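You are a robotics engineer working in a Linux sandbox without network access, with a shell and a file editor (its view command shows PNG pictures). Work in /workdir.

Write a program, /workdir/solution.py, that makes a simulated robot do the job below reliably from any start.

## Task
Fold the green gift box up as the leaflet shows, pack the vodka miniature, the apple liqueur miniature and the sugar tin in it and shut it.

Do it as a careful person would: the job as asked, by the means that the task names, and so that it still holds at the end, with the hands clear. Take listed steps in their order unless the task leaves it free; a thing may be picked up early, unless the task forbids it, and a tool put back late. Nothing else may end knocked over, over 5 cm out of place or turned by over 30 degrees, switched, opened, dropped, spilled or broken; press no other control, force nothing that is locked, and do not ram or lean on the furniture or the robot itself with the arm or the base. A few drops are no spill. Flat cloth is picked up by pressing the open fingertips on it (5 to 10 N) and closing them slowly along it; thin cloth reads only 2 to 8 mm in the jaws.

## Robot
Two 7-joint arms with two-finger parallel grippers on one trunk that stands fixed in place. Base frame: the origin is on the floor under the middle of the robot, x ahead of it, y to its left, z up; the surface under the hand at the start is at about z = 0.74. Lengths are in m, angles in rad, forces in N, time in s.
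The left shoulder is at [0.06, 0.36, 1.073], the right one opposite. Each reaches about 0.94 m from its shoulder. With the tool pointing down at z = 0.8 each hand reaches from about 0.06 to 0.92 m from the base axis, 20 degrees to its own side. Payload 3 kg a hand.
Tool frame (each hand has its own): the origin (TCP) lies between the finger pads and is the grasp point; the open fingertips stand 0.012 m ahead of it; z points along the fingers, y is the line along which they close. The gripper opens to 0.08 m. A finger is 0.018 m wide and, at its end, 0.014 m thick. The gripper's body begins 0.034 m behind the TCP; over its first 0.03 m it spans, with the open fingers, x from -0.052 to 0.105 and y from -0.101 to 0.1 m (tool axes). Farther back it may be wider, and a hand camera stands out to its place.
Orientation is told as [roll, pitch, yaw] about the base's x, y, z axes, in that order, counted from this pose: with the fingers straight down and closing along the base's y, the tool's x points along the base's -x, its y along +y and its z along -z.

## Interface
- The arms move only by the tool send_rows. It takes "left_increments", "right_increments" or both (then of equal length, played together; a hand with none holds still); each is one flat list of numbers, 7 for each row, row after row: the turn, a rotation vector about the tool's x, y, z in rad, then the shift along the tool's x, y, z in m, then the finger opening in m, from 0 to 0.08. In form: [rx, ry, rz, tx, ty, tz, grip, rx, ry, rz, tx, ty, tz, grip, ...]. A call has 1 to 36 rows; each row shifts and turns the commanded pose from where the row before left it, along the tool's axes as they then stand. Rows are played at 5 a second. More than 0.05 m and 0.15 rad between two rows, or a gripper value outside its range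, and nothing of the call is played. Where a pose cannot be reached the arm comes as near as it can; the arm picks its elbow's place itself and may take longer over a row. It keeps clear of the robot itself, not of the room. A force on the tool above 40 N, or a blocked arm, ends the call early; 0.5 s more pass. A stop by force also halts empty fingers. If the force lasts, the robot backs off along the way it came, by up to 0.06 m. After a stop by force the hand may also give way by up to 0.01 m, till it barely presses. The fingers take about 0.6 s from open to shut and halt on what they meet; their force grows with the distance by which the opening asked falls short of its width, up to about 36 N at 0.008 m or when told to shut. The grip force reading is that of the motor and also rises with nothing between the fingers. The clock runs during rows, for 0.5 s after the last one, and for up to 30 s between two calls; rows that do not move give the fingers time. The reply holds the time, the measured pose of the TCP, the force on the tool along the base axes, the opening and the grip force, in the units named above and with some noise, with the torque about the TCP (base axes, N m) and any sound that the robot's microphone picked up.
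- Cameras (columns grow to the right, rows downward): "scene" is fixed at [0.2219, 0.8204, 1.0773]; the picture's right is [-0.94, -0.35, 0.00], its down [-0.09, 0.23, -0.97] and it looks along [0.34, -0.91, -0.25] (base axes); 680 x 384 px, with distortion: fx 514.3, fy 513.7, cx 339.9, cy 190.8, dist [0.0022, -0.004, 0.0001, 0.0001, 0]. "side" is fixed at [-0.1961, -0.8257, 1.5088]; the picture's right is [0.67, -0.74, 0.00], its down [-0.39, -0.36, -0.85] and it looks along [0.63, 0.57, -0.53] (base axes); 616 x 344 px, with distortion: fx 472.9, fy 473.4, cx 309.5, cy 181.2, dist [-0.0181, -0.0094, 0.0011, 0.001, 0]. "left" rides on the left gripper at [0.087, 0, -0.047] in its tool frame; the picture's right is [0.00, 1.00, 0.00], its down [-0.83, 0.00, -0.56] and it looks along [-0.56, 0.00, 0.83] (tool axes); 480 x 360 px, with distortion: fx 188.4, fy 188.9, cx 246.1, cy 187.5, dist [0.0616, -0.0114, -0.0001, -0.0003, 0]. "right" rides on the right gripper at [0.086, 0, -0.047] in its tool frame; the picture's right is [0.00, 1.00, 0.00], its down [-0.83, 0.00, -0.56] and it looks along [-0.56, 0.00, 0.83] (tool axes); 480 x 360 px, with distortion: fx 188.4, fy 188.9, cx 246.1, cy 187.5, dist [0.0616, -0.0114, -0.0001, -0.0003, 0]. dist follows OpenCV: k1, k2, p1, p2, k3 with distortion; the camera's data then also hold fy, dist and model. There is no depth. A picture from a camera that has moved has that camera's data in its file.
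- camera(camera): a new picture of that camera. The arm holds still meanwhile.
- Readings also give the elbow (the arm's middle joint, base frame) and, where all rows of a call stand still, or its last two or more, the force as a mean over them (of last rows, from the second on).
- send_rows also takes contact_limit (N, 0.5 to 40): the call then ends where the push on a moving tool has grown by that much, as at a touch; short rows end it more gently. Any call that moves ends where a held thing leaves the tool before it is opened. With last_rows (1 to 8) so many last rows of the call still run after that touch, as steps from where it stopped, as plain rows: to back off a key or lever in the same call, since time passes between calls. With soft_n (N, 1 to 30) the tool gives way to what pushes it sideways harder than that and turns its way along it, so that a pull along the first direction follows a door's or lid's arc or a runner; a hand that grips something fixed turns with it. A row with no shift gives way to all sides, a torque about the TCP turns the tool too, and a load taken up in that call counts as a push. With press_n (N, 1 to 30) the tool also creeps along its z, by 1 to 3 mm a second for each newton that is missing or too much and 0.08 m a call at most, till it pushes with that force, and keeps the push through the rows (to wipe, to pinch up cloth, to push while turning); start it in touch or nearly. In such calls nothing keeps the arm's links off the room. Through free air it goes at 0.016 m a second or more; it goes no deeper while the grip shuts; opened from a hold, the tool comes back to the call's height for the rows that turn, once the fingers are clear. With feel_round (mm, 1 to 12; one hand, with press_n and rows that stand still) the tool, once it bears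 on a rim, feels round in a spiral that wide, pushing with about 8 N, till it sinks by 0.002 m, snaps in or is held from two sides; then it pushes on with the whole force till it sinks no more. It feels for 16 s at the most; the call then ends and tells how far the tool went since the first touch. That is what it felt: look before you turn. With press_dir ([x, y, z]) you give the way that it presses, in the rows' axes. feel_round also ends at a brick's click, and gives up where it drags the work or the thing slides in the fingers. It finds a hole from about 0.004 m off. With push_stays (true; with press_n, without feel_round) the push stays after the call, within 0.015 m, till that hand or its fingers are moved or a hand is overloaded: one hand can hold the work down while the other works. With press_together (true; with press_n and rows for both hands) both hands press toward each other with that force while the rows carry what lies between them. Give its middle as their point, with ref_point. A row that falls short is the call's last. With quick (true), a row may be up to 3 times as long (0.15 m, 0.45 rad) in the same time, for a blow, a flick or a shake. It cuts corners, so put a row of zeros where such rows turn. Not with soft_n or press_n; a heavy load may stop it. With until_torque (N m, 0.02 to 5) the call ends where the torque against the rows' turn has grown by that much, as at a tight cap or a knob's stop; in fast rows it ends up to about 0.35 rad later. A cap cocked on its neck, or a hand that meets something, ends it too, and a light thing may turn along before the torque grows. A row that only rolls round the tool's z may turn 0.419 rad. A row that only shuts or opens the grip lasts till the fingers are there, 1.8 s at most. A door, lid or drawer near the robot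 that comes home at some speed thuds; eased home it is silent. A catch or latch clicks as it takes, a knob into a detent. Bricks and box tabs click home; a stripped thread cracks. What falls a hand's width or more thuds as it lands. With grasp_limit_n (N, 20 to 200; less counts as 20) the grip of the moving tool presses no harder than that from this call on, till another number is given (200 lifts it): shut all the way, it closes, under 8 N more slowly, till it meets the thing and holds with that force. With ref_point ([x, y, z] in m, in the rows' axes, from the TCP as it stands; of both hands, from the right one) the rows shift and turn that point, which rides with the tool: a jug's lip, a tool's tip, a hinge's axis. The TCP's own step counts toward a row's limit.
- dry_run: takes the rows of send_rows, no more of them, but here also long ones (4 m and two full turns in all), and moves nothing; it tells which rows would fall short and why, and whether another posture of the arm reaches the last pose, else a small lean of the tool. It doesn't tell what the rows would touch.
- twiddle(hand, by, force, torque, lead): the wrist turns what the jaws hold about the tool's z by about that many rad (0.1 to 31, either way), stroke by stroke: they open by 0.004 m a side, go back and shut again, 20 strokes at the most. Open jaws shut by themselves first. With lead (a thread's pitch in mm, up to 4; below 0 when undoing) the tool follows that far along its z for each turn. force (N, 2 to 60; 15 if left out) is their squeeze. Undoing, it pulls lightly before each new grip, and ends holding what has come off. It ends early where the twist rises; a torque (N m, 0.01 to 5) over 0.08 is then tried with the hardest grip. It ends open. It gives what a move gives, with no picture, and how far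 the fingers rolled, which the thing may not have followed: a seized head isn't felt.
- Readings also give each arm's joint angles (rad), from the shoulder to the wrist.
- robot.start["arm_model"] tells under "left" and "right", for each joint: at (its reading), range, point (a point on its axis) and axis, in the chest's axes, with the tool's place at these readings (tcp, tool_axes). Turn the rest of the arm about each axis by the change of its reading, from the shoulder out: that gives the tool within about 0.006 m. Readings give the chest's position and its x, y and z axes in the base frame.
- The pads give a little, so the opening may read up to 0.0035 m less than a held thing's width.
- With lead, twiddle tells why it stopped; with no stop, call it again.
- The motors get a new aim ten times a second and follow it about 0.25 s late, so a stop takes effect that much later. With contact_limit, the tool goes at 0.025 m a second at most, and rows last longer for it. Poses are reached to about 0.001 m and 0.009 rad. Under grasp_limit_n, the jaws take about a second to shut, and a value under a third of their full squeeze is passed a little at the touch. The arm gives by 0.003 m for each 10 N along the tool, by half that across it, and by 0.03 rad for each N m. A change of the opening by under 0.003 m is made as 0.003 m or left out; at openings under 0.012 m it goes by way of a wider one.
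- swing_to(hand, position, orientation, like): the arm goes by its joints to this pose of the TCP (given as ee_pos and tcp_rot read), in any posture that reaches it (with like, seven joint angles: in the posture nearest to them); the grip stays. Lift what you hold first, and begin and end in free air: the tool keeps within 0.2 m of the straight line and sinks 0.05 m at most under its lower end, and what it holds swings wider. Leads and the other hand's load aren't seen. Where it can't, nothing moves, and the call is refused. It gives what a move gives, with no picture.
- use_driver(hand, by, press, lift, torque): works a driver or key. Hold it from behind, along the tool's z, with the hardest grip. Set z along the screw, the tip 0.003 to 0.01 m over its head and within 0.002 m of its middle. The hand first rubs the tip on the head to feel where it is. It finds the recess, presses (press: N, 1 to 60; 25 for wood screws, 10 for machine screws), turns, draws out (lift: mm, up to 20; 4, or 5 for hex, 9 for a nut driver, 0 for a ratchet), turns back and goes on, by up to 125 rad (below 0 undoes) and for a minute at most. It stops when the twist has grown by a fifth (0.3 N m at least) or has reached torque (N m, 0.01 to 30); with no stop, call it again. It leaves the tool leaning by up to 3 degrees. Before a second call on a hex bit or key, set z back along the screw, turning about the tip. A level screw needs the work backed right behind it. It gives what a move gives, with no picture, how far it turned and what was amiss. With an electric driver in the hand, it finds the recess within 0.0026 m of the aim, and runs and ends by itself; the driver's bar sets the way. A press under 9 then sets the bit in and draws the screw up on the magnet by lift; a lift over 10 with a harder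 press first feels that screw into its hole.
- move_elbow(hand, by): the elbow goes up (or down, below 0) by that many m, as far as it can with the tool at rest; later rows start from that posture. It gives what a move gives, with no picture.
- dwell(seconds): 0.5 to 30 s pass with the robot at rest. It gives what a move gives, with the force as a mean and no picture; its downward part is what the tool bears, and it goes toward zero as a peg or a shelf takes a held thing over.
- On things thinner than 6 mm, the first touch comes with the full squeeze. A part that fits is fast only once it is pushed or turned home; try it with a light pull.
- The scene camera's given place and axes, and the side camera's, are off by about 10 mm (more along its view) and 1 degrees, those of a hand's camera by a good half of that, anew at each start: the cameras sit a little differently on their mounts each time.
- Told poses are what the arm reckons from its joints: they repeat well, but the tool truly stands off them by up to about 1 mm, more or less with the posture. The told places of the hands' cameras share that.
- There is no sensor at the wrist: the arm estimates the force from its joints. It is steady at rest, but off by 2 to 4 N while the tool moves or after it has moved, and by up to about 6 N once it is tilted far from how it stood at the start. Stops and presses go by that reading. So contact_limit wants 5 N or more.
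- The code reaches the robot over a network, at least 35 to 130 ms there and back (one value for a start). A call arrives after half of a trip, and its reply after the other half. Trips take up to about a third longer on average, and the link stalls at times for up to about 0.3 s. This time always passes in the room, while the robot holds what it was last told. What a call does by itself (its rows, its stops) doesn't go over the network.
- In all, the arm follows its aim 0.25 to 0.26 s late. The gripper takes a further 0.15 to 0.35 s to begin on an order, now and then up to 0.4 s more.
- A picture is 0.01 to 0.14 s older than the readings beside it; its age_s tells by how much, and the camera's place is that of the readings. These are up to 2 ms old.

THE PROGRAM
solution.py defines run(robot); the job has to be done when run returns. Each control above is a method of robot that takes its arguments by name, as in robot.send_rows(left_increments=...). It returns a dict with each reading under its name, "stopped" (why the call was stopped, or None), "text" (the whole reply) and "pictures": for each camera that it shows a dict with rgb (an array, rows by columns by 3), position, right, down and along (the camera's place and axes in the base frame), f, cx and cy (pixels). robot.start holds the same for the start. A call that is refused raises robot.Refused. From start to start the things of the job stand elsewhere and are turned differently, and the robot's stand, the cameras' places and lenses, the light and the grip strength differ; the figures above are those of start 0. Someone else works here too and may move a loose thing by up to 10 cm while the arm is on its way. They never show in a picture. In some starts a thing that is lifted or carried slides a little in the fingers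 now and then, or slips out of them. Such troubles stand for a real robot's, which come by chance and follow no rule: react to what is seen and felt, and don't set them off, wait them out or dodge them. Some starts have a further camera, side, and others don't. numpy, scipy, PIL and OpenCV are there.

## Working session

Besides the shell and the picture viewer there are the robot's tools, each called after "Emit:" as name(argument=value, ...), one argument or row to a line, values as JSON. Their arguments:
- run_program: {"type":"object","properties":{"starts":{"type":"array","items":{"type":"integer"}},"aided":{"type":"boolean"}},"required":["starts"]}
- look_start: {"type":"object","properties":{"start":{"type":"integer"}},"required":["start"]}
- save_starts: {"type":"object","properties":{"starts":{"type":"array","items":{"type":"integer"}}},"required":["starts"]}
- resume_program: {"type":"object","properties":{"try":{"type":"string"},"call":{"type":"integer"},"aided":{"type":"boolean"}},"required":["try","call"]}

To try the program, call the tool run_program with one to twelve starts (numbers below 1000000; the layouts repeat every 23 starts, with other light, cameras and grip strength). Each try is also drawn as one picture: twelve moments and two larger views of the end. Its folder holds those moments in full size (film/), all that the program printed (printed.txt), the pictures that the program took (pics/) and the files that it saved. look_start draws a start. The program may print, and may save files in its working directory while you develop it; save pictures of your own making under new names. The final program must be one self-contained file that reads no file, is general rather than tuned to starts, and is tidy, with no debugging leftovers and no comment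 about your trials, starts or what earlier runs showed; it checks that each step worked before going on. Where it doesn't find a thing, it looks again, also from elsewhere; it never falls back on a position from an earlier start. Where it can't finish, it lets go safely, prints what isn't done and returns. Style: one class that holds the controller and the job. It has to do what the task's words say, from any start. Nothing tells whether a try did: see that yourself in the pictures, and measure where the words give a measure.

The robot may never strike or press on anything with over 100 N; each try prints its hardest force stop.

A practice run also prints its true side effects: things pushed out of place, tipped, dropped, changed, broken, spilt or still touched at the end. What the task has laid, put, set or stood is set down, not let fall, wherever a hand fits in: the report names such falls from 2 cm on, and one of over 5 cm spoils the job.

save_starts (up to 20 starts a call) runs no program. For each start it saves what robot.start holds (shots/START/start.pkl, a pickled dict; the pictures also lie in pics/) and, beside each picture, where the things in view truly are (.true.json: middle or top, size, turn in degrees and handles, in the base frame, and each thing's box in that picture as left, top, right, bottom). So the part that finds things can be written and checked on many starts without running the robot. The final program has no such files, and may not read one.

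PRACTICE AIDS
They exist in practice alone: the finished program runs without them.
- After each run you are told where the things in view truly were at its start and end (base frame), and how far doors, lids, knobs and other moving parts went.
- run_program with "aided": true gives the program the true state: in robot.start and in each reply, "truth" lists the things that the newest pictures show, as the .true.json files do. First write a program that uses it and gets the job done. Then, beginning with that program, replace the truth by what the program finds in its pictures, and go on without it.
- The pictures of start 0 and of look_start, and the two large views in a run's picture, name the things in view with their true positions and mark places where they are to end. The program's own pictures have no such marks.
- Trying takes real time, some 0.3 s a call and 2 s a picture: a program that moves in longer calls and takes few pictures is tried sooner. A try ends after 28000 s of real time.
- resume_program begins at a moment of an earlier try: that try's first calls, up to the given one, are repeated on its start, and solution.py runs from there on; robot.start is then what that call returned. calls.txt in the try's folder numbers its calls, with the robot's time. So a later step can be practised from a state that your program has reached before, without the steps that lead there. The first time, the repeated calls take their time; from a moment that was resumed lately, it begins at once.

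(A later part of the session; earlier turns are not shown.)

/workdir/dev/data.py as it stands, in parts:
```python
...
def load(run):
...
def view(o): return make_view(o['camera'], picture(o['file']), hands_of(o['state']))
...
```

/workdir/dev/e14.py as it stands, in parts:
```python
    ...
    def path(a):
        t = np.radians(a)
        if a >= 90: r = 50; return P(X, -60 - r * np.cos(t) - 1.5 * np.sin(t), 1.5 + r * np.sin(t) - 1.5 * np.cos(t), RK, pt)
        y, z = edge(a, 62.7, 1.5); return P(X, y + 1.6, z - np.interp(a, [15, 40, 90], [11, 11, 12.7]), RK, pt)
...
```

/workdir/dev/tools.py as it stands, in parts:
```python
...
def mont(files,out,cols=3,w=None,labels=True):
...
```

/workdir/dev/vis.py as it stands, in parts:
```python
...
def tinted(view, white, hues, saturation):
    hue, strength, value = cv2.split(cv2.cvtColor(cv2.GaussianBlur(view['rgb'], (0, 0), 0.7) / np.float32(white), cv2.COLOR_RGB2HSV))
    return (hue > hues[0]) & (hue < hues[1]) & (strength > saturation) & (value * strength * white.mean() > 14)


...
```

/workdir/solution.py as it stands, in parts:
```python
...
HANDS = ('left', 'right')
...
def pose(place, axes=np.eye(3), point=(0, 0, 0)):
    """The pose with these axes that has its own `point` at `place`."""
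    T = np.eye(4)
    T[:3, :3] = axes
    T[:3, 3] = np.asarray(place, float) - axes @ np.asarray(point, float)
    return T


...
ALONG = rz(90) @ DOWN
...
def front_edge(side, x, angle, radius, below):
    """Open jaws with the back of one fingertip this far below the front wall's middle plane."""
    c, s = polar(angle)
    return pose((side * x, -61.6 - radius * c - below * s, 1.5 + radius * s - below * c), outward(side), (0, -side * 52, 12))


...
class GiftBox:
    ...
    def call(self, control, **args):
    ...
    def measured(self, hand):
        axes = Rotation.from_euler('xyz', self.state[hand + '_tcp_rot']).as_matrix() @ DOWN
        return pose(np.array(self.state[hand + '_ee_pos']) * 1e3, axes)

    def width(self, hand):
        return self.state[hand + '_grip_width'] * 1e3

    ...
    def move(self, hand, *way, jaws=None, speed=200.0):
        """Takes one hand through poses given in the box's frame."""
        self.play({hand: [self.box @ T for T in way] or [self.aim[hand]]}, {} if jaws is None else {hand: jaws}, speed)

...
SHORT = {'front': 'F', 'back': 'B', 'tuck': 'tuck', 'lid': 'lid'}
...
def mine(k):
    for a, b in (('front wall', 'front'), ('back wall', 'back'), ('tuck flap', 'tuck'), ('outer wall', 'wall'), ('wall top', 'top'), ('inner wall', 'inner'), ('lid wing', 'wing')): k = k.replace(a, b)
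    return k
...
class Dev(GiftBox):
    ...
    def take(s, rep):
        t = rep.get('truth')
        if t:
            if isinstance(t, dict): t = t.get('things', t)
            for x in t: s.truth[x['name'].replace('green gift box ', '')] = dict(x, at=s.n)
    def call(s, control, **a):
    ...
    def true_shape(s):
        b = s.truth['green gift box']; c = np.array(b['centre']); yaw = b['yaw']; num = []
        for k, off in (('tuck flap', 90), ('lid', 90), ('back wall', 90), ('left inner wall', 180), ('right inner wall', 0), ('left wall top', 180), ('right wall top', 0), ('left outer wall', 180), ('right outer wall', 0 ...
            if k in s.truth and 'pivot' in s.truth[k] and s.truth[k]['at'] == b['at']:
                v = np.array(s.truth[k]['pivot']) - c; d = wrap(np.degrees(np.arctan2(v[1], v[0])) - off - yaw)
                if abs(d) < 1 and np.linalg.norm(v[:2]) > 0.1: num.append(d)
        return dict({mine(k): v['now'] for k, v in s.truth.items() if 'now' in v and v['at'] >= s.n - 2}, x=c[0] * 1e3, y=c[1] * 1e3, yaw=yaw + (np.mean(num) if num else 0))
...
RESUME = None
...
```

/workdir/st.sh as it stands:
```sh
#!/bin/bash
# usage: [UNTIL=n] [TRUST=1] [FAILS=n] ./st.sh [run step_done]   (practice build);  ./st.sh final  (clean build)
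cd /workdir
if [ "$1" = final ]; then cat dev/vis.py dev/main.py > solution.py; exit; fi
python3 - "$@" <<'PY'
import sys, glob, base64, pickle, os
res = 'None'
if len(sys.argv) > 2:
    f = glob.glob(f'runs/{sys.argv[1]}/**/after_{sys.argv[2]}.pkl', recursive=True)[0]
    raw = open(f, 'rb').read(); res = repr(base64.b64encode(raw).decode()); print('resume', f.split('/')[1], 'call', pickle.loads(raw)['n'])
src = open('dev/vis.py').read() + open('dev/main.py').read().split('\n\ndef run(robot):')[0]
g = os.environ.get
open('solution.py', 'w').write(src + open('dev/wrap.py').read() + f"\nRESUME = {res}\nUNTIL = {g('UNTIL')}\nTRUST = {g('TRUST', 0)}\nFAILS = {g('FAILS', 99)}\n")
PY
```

```bash
cd /workdir && f=$(find runs/059_start15 -name log.txt); sed -n '/== 5/,$p' $f | cut -c1-180
```

```text
== 5 raise the back and close the right side
#125 close_right_side/watch/come_in l [-290  -10  170] w=0.0 F=[2 3 1] r [225 -10 170] w=80.0 F=[0 0 0] 
#126 watch/come_in/swing l [-290  -10  170] w=0.0 F=[3 3 0] r [225 -10 170] w=80.0 F=[-1 -1  1] 
#127 close_right_side/watch/come_in l [-225  -10  170] w=80.0 F=[-2  3  0] r [225 -10 170] w=80.0 F=[-1 -1  2] 
#128 close_right_side/watch/come_in l [-225  -10  170] w=80.0 F=[-1  2  0] r [290 -10 169] w=80.0 F=[0 0 0] 
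#129 watch/come_in/swing l [-225  -10  170] w=80.0 F=[-1  2  0] r [290 -10 169] w=80.0 F=[ 0 -1  0] 
#130 close_right_side/watch/come_in l [-225  -10  170] w=80.0 F=[-1  2  0] r [225 -10 170] w=80.0 F=[ 0 -1  0] 
#132 LOOK close_right_side/watch/look 0.86 0.8s d=[-0.1  0.1  0.1] ro=26.1-0.5
#133 close_right_side/hold_front l [-225  -10  170] w=80.0 F=[-1  2 -1] r [225 -61 160] w=80.0 F=[-1  0  2] 
#134 close_right_side/hold_front/hover l [-225  -10  170] w=80.0 F=[-1  2 -1] r [ 70 -62 125] w=40.0 F=[1 1 2] 
#136 LOOK hold_front/hover/look 0.86 0.1s d=[0.1 0.1 0.2]
#137 close_right_side/hold_front l [-225  -10  170] w=80.0 F=[-1  2 -1] r [ 70 -62  51] w=40.0 F=[-1 -2  1] 
#138 close_right_side/hold_front/pinch l [-225  -10  170] w=80.0 F=[-1  2 -1] r [ 70 -62  51] w=2.9 F=[-1 -1  1] 
#140 LOOK close_right_side/look 0.83 0.1s d=[ 0.7 -0.3  0.1]
#141 close_right_side/raise_back/come_in l [-290  -10  170] w=80.0 F=[ 1  2 -3] r [ 70 -61  51] w=2.9 F=[-1 -1  1] 
#142 raise_back/come_in/swing l [-290   80  170] w=80.0 F=[1 2 1] r [ 70 -61  51] w=2.9 F=[1 0 1] 
#143 close_right_side/raise_back/come_in l [-112  149  117] w=30.0 F=[1 4 4] r [ 70 -61  51] w=2.9 F=[0 0 2] 
#144 close_right_side/raise_back l [-104   98   43] w=30.0 F=[1 2 1] r [ 70 -61  51] w=2.9 F=[-1  0  1] 
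#145 close_right_side/raise_back/pinch l [-104   98   43] w=2.9 F=[1 2 1] r [ 70 -61  51] w=2.9 F=[-1  0  1] 
#146 close_right_side/raise_back l [-118   47   52] w=2.9 F=[2 5 2] r [ 70 -62  51] w=2.9 F=[ 0 -2  2] 
#147 close_right_side/raise_back/wait l [-118   47   52] w=2.9 F=[2 5 2] r [ 70 -62  51] w=2.9 F=[ 0 -2  2] 
#148 close_right_side/raise_back l [-104   74   55] w=2.9 F=[ 0  5 -1] r [ 70 -62  51] w=2.9 F=[ 0 -2  0] 
#149 close_right_side/raise_back/let_go l [-104   74   55] w=29.8 F=[ 0  4 -1] r [ 70 -62  51] w=2.9 F=[ 0 -1  1] 
#150 close_right_side/raise_back l [-109   80  104] w=29.8 F=[ 1  3 -1] r [ 70 -61  51] w=2.9 F=[1 0 1] 
#152 LOOK close_right_side/raise_back/look 0.78 0.5s d=[-0.1 -0.7  0.3] B=25.7+0.1
#153 close_right_side/raise_back l [-104   76   54] w=29.8 F=[0 2 2] r [ 70 -62  51] w=2.9 F=[1 0 1] 
#154 close_right_side/raise_back/pinch l [-104   76   54] w=2.9 F=[1 1 1] r [ 70 -62  51] w=2.9 F=[-1 -1  1] 
#155 close_right_side/raise_back l [-118   24   38] w=2.9 F=[2 3 1] r [ 70 -62  51] w=2.9 F=[-1 -1  1] 
#156 raise_back/leave_front/let_go l [-118   24   38] w=2.9 F=[2 3 1] r [ 70 -62  51] w=29.9 F=[ 0 -1  1] 
#157 close_right_side/raise_back/leave_front l [-118   24   38] w=2.9 F=[1 4 1] r [225 -10 170] w=79.7 F=[ 0 -1  1] 
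#159 LOOK close_right_side/raise_back/look 0.79 0.5s d=[-0.4 -0.4  0.1] B=87.4-0.1
#160 close_right_side/roll_side/come_in l [-118   25   38] w=2.9 F=[2 4 2] r [289 -10 170] w=79.7 F=[-1  0  1] 
#161 roll_side/come_in/swing l [-118   25   38] w=2.9 F=[2 4 1] r [290   0 170] w=79.7 F=[ 0 -1  0] 
#162 close_right_side/roll_side/come_in l [-118   25   38] w=2.9 F=[1 3 2] r [282   0  46] w=43.7 F=[-1  0  1] 
#163 close_right_side/roll_side l [-118   25   38] w=2.9 F=[0 4 1] r [93  0 75] w=43.7 F=[0 0 4] 
#164 close_right_side/roll_side l [-117   24   38] w=2.9 F=[4 4 0] r [96  0 45] w=26.0 F=[-3  0  3] 
#165 close_right_side/roll_side l [-117   24   38] w=2.9 F=[4 4 1] r [94  0 38] w=30.2 F=[-1  0  2] 
#166 close_right_side/roll_side l [-120   26   38] w=2.9 F=[-2  4 -1] r [97  0 38] w=11.1 F=[ 7 -3  5] 
#167 close_right_side/roll_side l [-118   25   38] w=2.9 F=[-1  4 -1] r [99  0 38] w=9.1 F=[ 3 -3  5] 
#168 close_right_side/roll_side l [-118   25   38] w=2.9 F=[ 0  4 -1] r [99  0 37] w=10.7 F=[ 4 -1  5] 
#169 close_right_side/roll_side l [-118   25   38] w=2.9 F=[-1  4 -1] r [99  0 38] w=9.2 F=[ 3 -2  6] 
#170 close_right_side/roll_side l [-118   25   38] w=2.9 F=[-2  2  2] r [99  0 37] w=10.7 F=[4 0 5] 
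#171 close_right_side/roll_side l [-118   25   38] w=2.9 F=[-1  4  0] r [99  0 38] w=9.2 F=[ 4 -3  4] 
#172 close_right_side/roll_side l [-118   25   38] w=2.9 F=[-1  4 -1] r [99  0 37] w=10.7 F=[ 3 -4  3] 
#173 close_right_side/roll_side l [-118   25   38] w=2.9 F=[-2  4 -1] r [99  0 38] w=9.2 F=[ 4 -3  2] 
#174 close_right_side/roll_side l [-118   25   38] w=2.9 F=[-1  4 -2] r [99 -1 37] w=10.7 F=[ 3 -1  3] 
#175 close_right_side/roll_side l [-118   25   38] w=2.9 F=[-1  4 -1] r [99  0 38] w=9.2 F=[ 5 -3  4] 
#176 close_right_side/roll_side l [-118   25   38] w=2.9 F=[-1  4 -1] r [98  0 37] w=10.7 F=[ 3 -1  3] 
#177 close_right_side/roll_side l [-118   25   38] w=2.9 F=[-2  4 -1] r [99  0 38] w=9.2 F=[ 4 -2  4] 
#178 close_right_side/roll_side l [-118   25   38] w=2.9 F=[-2  4  0] r [99  0 37] w=10.7 F=[ 2 -2  1] 
#179 close_right_side/roll_side/let_go l [-117   24   38] w=2.9 F=[3 2 0] r [98  0 37] w=39.6 F=[0 0 0] 
#180 close_right_side/roll_side/let_go l [-118   25   38] w=2.9 F=[2 3 0] r [ 98   0 137] w=39.6 F=[0 0 2] 
#181 back_off/back_off l [-118   25   38] w=2.9 F=[2 2 1] r [ 89   0 206] w=39.6 F=[ 0 -1  0] 
#182 back_off/back_off/let_go l [-118   25   38] w=22.7 F=[ 2  3 -2] r [ 89   0 206] w=39.6 F=[ 0 -1  0] 
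#183 back_off/back_off l [-132   -6  169] w=22.7 F=[ 2  4 -5] r [ 89   0 206] w=39.6 F=[0 0 1] 
#184 close_right_side/watch/come_in l [-290   -6  169] w=22.7 F=[ 1  4 -4] r [ 89   0 206] w=39.6 F=[0 0 0] 
#185 watch/come_in/swing l [-290  -10  170] w=22.7 F=[ 0  4 -3] r [ 89   0 206] w=39.6 F=[0 2 1] 
#186 close_right_side/watch/come_in l [-225  -10  170] w=80.0 F=[ 2  4 -2] r [ 89   0 206] w=39.6 F=[0 0 1] 
#187 close_right_side/watch/come_in l [-225  -10  170] w=80.0 F=[ 2  4 -1] r [290  -1 206] w=39.6 F=[-1 -1  1] 
#188 watch/come_in/swing l [-225  -10  170] w=80.0 F=[3 3 0] r [290 -10 170] w=39.6 F=[-1  0  0] 
#189 close_right_side/watch/come_in l [-225  -10  170] w=80.0 F=[ 2  4 -1] r [225 -10 170] w=79.6 F=[-1  0  0] 
#191 LOOK close_right_side/watch/look 0.72 0.8s d=[-0.4  0.4  0. ] lbe=69.0-4.3 rfe=89.5-4.0 rbe=89.9-4.0 ro=89.6-0.0 rt=79.1-71.0 ri=100.2-95.4
#192 close_right_side/hold_front l [-227   -7  170] w=80.0 F=[ 2  4 -1] r [225 -61 160] w=79.6 F=[ 0 -1  2] 
#193 close_right_side/hold_front/hover l [-227   -7  170] w=80.0 F=[ 2  3 -1] r [ 70 -62 125] w=39.6 F=[ 0 -1  1] 
#195 LOOK hold_front/hover/look 0.86 0.1s d=[-0.2  0.7  0.1]
#196 close_right_side/hold_front l [-227   -7  170] w=80.0 F=[ 2  3 -1] r [ 70 -62  51] w=39.6 F=[ 0 -1  0] 
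#197 close_right_side/hold_front/pinch l [-227   -7  170] w=80.0 F=[2 3 0] r [ 70 -61  51] w=2.9 F=[0 0 0] 
#199 LOOK close_right_side/look 0.85 0.1s d=[-0.1  0.7  0.3]
#200 close_right_side/raise_back/come_in l [-290  -10  170] w=80.0 F=[ 3  4 -3] r [ 71 -62  51] w=2.9 F=[-1  0  1] 
#201 raise_back/come_in/swing l [-290   -6  170] w=80.0 F=[ 0  4 -3] r [ 71 -62  51] w=2.9 F=[0 0 2] 
#202 close_right_side/raise_back/come_in l [-132   -6  124] w=29.5 F=[ 2  4 -4] r [ 71 -62  51] w=2.9 F=[0 0 0] 
#203 close_right_side/raise_back l [-115   27   41] w=29.5 F=[ 2  3 -3] r [ 71 -62  51] w=2.9 F=[ 0 -1  0] 
#204 close_right_side/raise_back/pinch l [-115   27   41] w=2.9 F=[ 3  3 -3] r [ 70 -62  51] w=2.9 F=[-1  0  0] 
#205 close_right_side/raise_back l [-116   23   38] w=2.9 F=[ 3  3 -1] r [ 71 -62  51] w=2.9 F=[-1  1  0] 
#206 raise_back/leave_front/let_go l [-116   23   38] w=2.9 F=[ 3  4 -1] r [ 71 -62  51] w=29.9 F=[0 1 0] 
#207 close_right_side/raise_back/leave_front l [-116   23   38] w=2.9 F=[ 2  4 -3] r [225 -10 169] w=80.0 F=[-2  0  0] 
#209 LOOK close_right_side/raise_back/look 0.73 0.4s d=[-0.4  2.5  0.2] B=88.7-0.7
#210 close_right_side/roll_side/come_in l [-116   24   38] w=2.9 F=[ 2  4 -4] r [290 -10 170] w=80.0 F=[0 1 1] 
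#211 roll_side/come_in/swing l [-116   24   38] w=2.9 F=[ 2  4 -3] r [290   0 170] w=80.0 F=[-1  1  0] 
#212 close_right_side/roll_side/come_in l [-116   24   38] w=2.9 F=[ 2  3 -4] r [282   0  46] w=43.9 F=[0 0 1] 
#213 close_right_side/roll_side l [-116   24   38] w=2.9 F=[ 2  3 -4] r [94  0 74] w=43.9 F=[0 0 0] 
#214 close_right_side/roll_side l [-116   24   38] w=2.9 F=[ 3  3 -4] r [96  0 44] w=26.0 F=[ 0 -1  1] 
#215 close_right_side/roll_side l [-116   24   38] w=2.9 F=[ 3  3 -4] r [95  0 37] w=30.0 F=[ 1 -1  1] 
#216 close_right_side/roll_side l [-118   25   38] w=2.9 F=[-2  3 -4] r [96  0 37] w=11.1 F=[ 5 -1  2]  heard: click, click
#217 close_right_side/roll_side/let_go l [-116   24   38] w=2.9 F=[ 1  3 -4] r [95  0 37] w=40.0 F=[ 0 -2  1] 
#218 close_right_side/roll_side/let_go l [-116   24   38] w=2.9 F=[ 1  3 -4] r [ 95   0 137] w=40.0 F=[ 1 -1  2] 
#219 close_right_side l [-106   22   38] w=2.9 F=[ 1  4 -3] r [ 94   0 137] w=40.0 F=[ 0 -1  1] 
#220 close_right_side/let_go l [-106   22   38] w=19.8 F=[ 1  4 -3] r [ 95   0 137] w=40.0 F=[ 0 -1  1] 
#221 close_right_side l [-113  -22  116] w=19.8 F=[ 0  2 -5] r [ 95   0 137] w=40.0 F=[0 0 2] 
== 6 close the left side
#222 close_left_side/watch/come_in l [-290  -10  170] w=19.8 F=[ 1  4 -2] r [ 94   0 137] w=40.0 F=[0 0 2] 
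#223 watch/come_in/swing l [-290  -10  170] w=19.8 F=[ 2  3 -2] r [ 94   0 137] w=40.0 F=[0 1 1] 
#224 close_left_side/watch/come_in l [-225  -10  169] w=79.6 F=[-1  5 -2] r [ 94   0 137] w=40.0 F=[0 0 1] 
#225 close_left_side/watch/come_in l [-225  -10  170] w=79.6 F=[ 0  5 -2] r [291   0 170] w=40.0 F=[-1  0  1] 
#226 watch/come_in/swing l [-225  -10  170] w=79.6 F=[ 1  4 -2] r [289 -10 170] w=40.0 F=[-1  1  1] 
#227 close_left_side/watch/come_in l [-225  -10  170] w=79.6 F=[ 1  4 -2] r [225 -10 170] w=80.0 F=[-1  1  1] 
#229 LOOK close_left_side/watch/look 0.89 0.8s d=[-0.6 -0.4  0.1] lbe=79.3+7.4 lo=0.4-0.4
#230 close_left_side/hold_front l [-228   -3  169] w=79.6 F=[ 1  4 -2] r [225 -62 160] w=80.0 F=[0 0 1] 
#231 close_left_side/hold_front/hover l [-227   -4  170] w=79.6 F=[ 0  4 -2] r [ 70 -62 125] w=40.0 F=[ 0 -1  1] 
#233 LOOK hold_front/hover/look 0.85 0.1s d=[-0.1  0.5  0.4]
#234 close_left_side/hold_front l [-227   -4  170] w=79.6 F=[ 1  4 -2] r [ 70 -62  52] w=40.0 F=[ 0 -1  1] 
#235 close_left_side/hold_front/pinch l [-228   -5  170] w=79.6 F=[ 1  4 -2] r [ 70 -62  52] w=2.9 F=[0 0 1] 
#237 LOOK close_left_side/look 0.85 0.1s d=[0.6 0.8 0.1]
#238 close_left_side/start_side/get_under l [-272   -6  117] w=0.0 F=[ 4  4 -2] r [ 70 -62 110] w=2.9 F=[0 0 0] 
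#239 close_left_side/start_side/get_under l [-239   -5   29] w=0.0 F=[ 3  4 -2] r [ 70 -62 109] w=2.9 F=[0 0 0] 
#240 close_left_side/start_side/get_under l [-239   -5   29] w=0.0 F=[ 3  3 -2] r [ 70 -62  51] w=2.9 F=[ 0 -1  2] 
#241 close_left_side/start_side l [-166   -6  109] w=0.0 F=[ 2  3 -2] r [ 70 -62  51] w=2.9 F=[1 0 3] 
#242 close_left_side/start_side/wait l [-166   -6  109] w=0.0 F=[ 2  3 -2] r [ 70 -62  51] w=2.9 F=[0 0 3] 
#243 close_left_side/start_side l [-225  -10  169] w=0.0 F=[ 2  3 -2] r [ 70 -62  51] w=2.9 F=[ 1 -1  5] 
#245 LOOK close_left_side/start_side/look 0.87 0.9s d=[-0.   1.4  0.1] lt=5.7+4.9 li=3.6-3.9
#246 close_left_side/roll_side/come_in l [-290  -10  170] w=0.0 F=[ 4  5 -1] r [ 69 -62  51] w=2.9 F=[ 0 -1  1] 
#247 roll_side/come_in/swing l [-290    0  170] w=0.0 F=[ 2  2 -2] r [ 69 -62  51] w=2.9 F=[ 1 -1  3] 
#248 close_left_side/roll_side/come_in l [-282    0   46] w=44.1 F=[ 2  4 -2] r [ 69 -62  51] w=2.9 F=[ 0 -1  4] 
#249 close_left_side/roll_side l [-94   0  75] w=44.1 F=[0 3 3] r [ 69 -62  51] w=2.9 F=[0 0 2] 
#250 close_left_side/roll_side l [-96   0  45] w=26.3 F=[3 1 0] r [ 69 -62  51] w=2.9 F=[-4  0  4] 
#251 close_left_side/roll_side l [-94   0  37] w=30.6 F=[3 1 2] r [ 69 -62  51] w=2.9 F=[-3  0  3] 
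#252 close_left_side/roll_side l [-98   1  38] w=11.1 F=[-7  3  4] r [ 71 -62  51] w=2.9 F=[ 5 -1  5] 
#253 close_left_side/roll_side l [-99   0  38] w=9.0 F=[0 3 5] r [ 70 -62  51] w=2.9 F=[3 0 3] 
#254 close_left_side/roll_side l [-99   0  37] w=10.7 F=[-3  5  2] r [ 70 -62  51] w=2.9 F=[ 3 -1  2] 
#255 close_left_side/roll_side l [-99   1  38] w=9.1 F=[-3  3  0] r [ 70 -62  51] w=2.9 F=[3 0 2] 
#256 close_left_side/roll_side l [-99   0  38] w=10.7 F=[-4  4  1] r [ 70 -62  51] w=2.9 F=[ 3 -1  2] 
#257 close_left_side/roll_side l [-99   0  38] w=9.1 F=[-2  3  0] r [ 70 -62  51] w=2.9 F=[ 3 -1  3] 
#258 close_left_side/roll_side l [-99   0  38] w=10.7 F=[-2  2  0] r [ 70 -62  51] w=2.9 F=[3 0 3] 
#259 close_left_side/roll_side l [-99   1  38] w=9.1 F=[-3  4  3] r [ 70 -62  51] w=2.9 F=[ 3 -2  2] 
#260 close_left_side/roll_side l [-99   0  38] w=10.7 F=[-2  3  1] r [ 70 -62  51] w=2.9 F=[ 3 -2  2] 
#261 close_left_side/roll_side l [-99   1  38] w=9.1 F=[-3  4  2] r [ 70 -62  51] w=2.9 F=[ 3 -1  1] 
#262 close_left_side/roll_side l [-99   1  37] w=10.7 F=[-4  2  2] r [ 70 -62  51] w=2.9 F=[ 3 -1  2] 
#263 close_left_side/roll_side l [-99   0  38] w=9.1 F=[-3  4  2] r [ 70 -62  51] w=2.9 F=[ 2 -1  2] 
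#264 close_left_side/roll_side l [-99   1  37] w=10.7 F=[-5  5  2] r [ 70 -62  51] w=2.9 F=[ 2 -1  2] 
#265 close_left_side/roll_side/let_go l [-98   0  36] w=39.6 F=[-1  4 -3] r [ 69 -62  52] w=2.9 F=[-1  0  2] 
#266 close_left_side/roll_side/let_go l [-98   0 136] w=39.6 F=[-1  1 -2] r [ 69 -62  52] w=2.9 F=[0 0 0] 
```

```bash
cd /workdir && cat > exp.sh <<'E'
#!/bin/bash
# usage: ./exp.sh RUN STEP file.py : practice build whose run() is replaced by the experiment in file.py (gets c = Dev with state loaded)
./st.sh $1 $2
cat >> solution.py <<'PY'
def run(robot):
    c = Dev(robot); st = pickle.loads(base64.b64decode(RESUME)); st.pop('_done'); c.__dict__.update(st); c.fails = 0
    c.aim = {h: c.measured(h) for h in HANDS}; c.jaws = {h: 0.0 if c.width(h) < 4 else round(c.width(h)) for h in HANDS}
    experiment(c)
PY
cat $3 >> solution.py
E
chmod +x exp.sh
cat > dev/y1.py <<'E'
def experiment(c):
    def show(t):
        r = c.call('dwell', seconds=0.5); tr = r.get('truth')
        if isinstance(tr, dict): tr = tr.get('things', tr)
        print(t, {SHORT[mine(x['name'].replace('green gift box ', ''))]: x['now'] for x in tr or [] if 'now' in x and 'left' in x['name']}, np.round(c.state['left_ft_force']), c.clicks)
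    c.holding['right'] = 'front wall'; c.clicks = 0
    c.call('camera', camera='scene'); c.call('camera', camera='left'); c.shape.update(c.true_shape()); print(c.true_shape()); show('start')
    def at(z): return pose((-99, 0, z), ALONG, (0, 0, 12))
    c.move('left', at(100), jaws=0); c.move('left', at(72))
    for z in (67, 65.5, 64, 62.5, 61):
        c.move('left', at(z), speed=15); c.call('camera', camera='left'); show(z)
    c.move('left', at(100)); c.call('camera', camera='left'); show('end')
E
./exp.sh 059_start15 5 dev/y1.py; grep -n -E '^ *26[4-7]' runs/059_start15/calls.txt | cut -c1-150
```

```text
resume 059_start15 call 221
264:264 579.2 s send_rows
265:265 580.4 s send_rows
266:266 582.8 s send_rows
267:267 582.9 s camera
```

Emit:
resume_program(
  try="059_start15",
  call=266,
  aided=true,
)

```text
start 15: the program ran to its end; ended at 601 s after 23 calls; force stops 0; side effects: gift box front is still touched; picture: runs/060_start15/film.png
truly, at the start (base frame, m): green gift box middle [0.491, 0.072, 0.741], turned -87.0 degrees; vodka miniature middle [0.456, -0.221, 0.75], turned -141.0 degrees; green gift box inside top [0.495, 0.072, 0.743], turned -87.0 degrees; apple liqueur miniature middle [0.648, -0.145, 0.75], turned 180.0 degrees; sugar tin middle [0.75, 0.375, 0.749], turned 60.0 degrees; green gift box left wall top middle [0.481, 0.241, 0.741], turned to 0.0 degrees (shut 90.0, open 0.0); green gift box left inner wall middle [0.478, 0.275, 0.741], turned to 0.0 degrees (shut 90.0, open 0.0); green gift box left outer wall middle [0.483, 0.206, 0.741], turned to 0.0 degrees (shut 90.0, open 0.0); green gift box left front ear middle [0.392, 0.193, 0.741], turned to -0.0 degrees (shut 90.0, open 0.0);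 green gift box left back ear middle [0.575, 0.204, 0.741], turned to 0.0 degrees (shut 90.0, open 0.0); green gift box right inner wall middle [0.503, -0.132, 0.741], turned to 0.0 degrees (shut 90.0, open 0.0); green gift box right wall top middle [0.501, -0.098, 0.741], turned to 0.0 degrees (shut 90.0, open 0.0); green gift box right back ear middle [0.59, -0.05, 0.741], turned to 0.0 degrees (shut 90.0, open 0.0); green gift box right outer wall middle [0.499, -0.063, 0.741], turned to 0.0 degrees (shut 90.0, open 0.0); green gift box left lid wing middle [0.669, 0.198, 0.741], turned to 0.0 degrees (shut 90.0, open 0.0); green gift box front wall middle [0.398, 0.066, 0.741], turned to 0.0 degrees (shut 90.0, open 0.0)
truly, at the end (base frame, m): green gift box middle [0.49, 0.101, 0.742], turned -85.0 degrees; vodka miniature middle [0.456, -0.221, 0.75], turned -141.0 degrees; green gift box inside top [0.494, 0.102, 0.743], turned -85.0 degrees; apple liqueur miniature middle [0.648, -0.145, 0.75], turned 180.0 degrees; sugar tin middle [0.75, 0.375, 0.749], turned 60.0 degrees; green gift box right front ear middle [0.464, -0.001, 0.772], turned to 89.6 degrees (shut 90.0, open 0.0); green gift box left wall top middle [0.482, 0.201, 0.805], turned to 81.2 degrees (shut 90.0, open 0.0); green gift box left lid wing middle [0.543, 0.221, 0.866], turned to 0.2 degrees (shut 90.0, open 0.0); green gift box right inner wall middle [0.497, 0.005, 0.775], turned to 99.8 degrees (shut 90.0, open 0.0); green gift box right wall top middle [0.498, 0.001, 0.805], turned to 79.5 degrees (shut 90.0, open 0.0); green gift box front wall middle [0.429, 0.096, 0.773], turned to 90.1 degrees (shut 90.0, open 0.0); green gift box right outer wall middle [0.498, -0.002, 0.773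], turned to 89.6 degrees (shut 90.0, open 0.0); green gift box left inner wall middle [0.482, 0.197, 0.775], turned to 98.1 degrees (shut 90.0, open 0.0); green gift box left outer wall middle [0.482, 0.204, 0.773], turned to 89.6 degrees (shut 90.0, open 0.0); green gift box left back ear middle [0.516, 0.204, 0.772], turned to 89.5 degrees (shut 90.0, open 0.0); green gift box left front ear middle [0.448, 0.198, 0.772], turned to 89.6 degrees (shut 90.0, open 0.0)
truly, parts that move: green gift box left wall top turns from 90 (shut) to 0 (open) degrees: 0 at the start, -1.4 to 99.2 on the way, 81.2 at the end; green gift box left inner wall turns from 90 (shut) to 0 (open) degrees: 0 at the start, -0.9 to 116.3 on the way, 98.1 at the end; green gift box left outer wall turns from 90 (shut) to 0 (open) degrees: 0 at the start, -7.5 to 90.4 on the way, 89.6 at the end; green gift box left front ear turns from 90 (shut) to 0 (open) degrees: -0 at the start, -24.1 to 144.8 on the way, 89.6 at the end; green gift box left back ear turns from 90 (shut) to 0 (open) degrees: 0 at the start, 0 to 145.6 on the way, 89.5 at the end; green gift box right inner wall turns from 90 (shut) to 0 (open) degrees: 0 at the start, -1.1 to 114.2 on the way, 99.8 at the end; green gift box right wall top turns from 90 (shut) to 0 (open) degrees: 0 at the start, -1.7 to 99.1 on the way, 79.5 at the end; green gift box right back ear turns from 90 (shut) to 0 (open) degrees: 0 at the start, 0 to 146.5 on the way, 89.5 at the end
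{'left top': 76.2, 'left inner': 102.9, 'left wall': 89.7, 'left back ear': 89.5, 'right inner': 99.8, 'right top': 79.5, 'right back ear': 89.5, 'right wall': 89.6, 'left wing': 0.2, 'front': 90.2, 'right front ear': 89.6, 'x': np.float64(490.0), 'y': np.float64(101.0), 'yaw': np.float64(-85.55875881056718)}
start {'lw': 0.2, 'lt': 76.2, 'li': 102.9, 'lo': 89.7, 'lbe': 89.5} [ 1.  1. -2.] 0
67 {'lt': 77.3, 'li': 101.9, 'lo': 89.7, 'lbe': 89.5, 'lfe': 89.6, 'lw': 0.2} [ 3. -1. -2.] 0
65.5 {'lt': 80.4, 'li': 98.9, 'lo': 89.6, 'lbe': 89.5, 'lfe': 89.6, 'lw': 0.2} [ 3. -0.  0.] 2
64 {'lt': 80.4, 'li': 98.9, 'lo': 90.1, 'lbe': 89.7, 'lfe': 89.7, 'lw': 0.2} [ 2. -0.  6.] 2
62.5 {'lt': 80.4, 'li': 98.9, 'lo': 90.1, 'lbe': 89.7, 'lfe': 89.7, 'lw': 0.2} [ 3. -1.  8.] 2
61 {'lt': 81.1, 'li': 98.9, 'lo': 90.1, 'lbe': 89.7, 'lfe': 89.7, 'lw': 0.2} [ 3. -1. 10.] 2
end {'lt': 81.2, 'lw': 0.2, 'li': 98.1, 'lo': 89.6, 'lbe': 89.5, 'lfe': 89.6} [ 3. -1. -4.] 2
```

```bash
cd /workdir
cat > /tmp/a.py <<'E'
import sys; sys.path.insert(0,'/workdir/dev')
from data import *
from tools import mont
O=load('059_start22'); st=pickle.load(open(glob.glob('/workdir/runs/059_start22/**/after_7.pkl',recursive=True)[0],'rb'))
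ims=[]
for o in O:
    if o['n'] in (241,242,245,246):
        v=view(o); m=tinted(v,st['whites'][v['name']],(70,112),0.45); im=v['rgb'][...,::-1].astype('u1').copy(); im2=im.copy(); im2[m]=(255,0,255); ims+=[im,im2]
mont(ims,'/workdir/v/m.png',4,480)
E
python3 /tmp/a.py; ls runs/059_start22; sed -n '279,281p;302,304p' runs/059_start22/calls.txt
```

```text
after_0.pkl
after_1.pkl
after_2.pkl
after_3.pkl
after_4.pkl
after_5.pkl
after_6.pkl
after_7.pkl
after_8.pkl
calls.txt
film
film.png
log.txt
pics
printed.txt
solution.py
views.pkl
279 557.4 s swing_to
280 561.2 s swing_to
281 564.0 s send_rows
302 595.2 s swing_to
303 595.3 s camera
304 595.4 s camera
```

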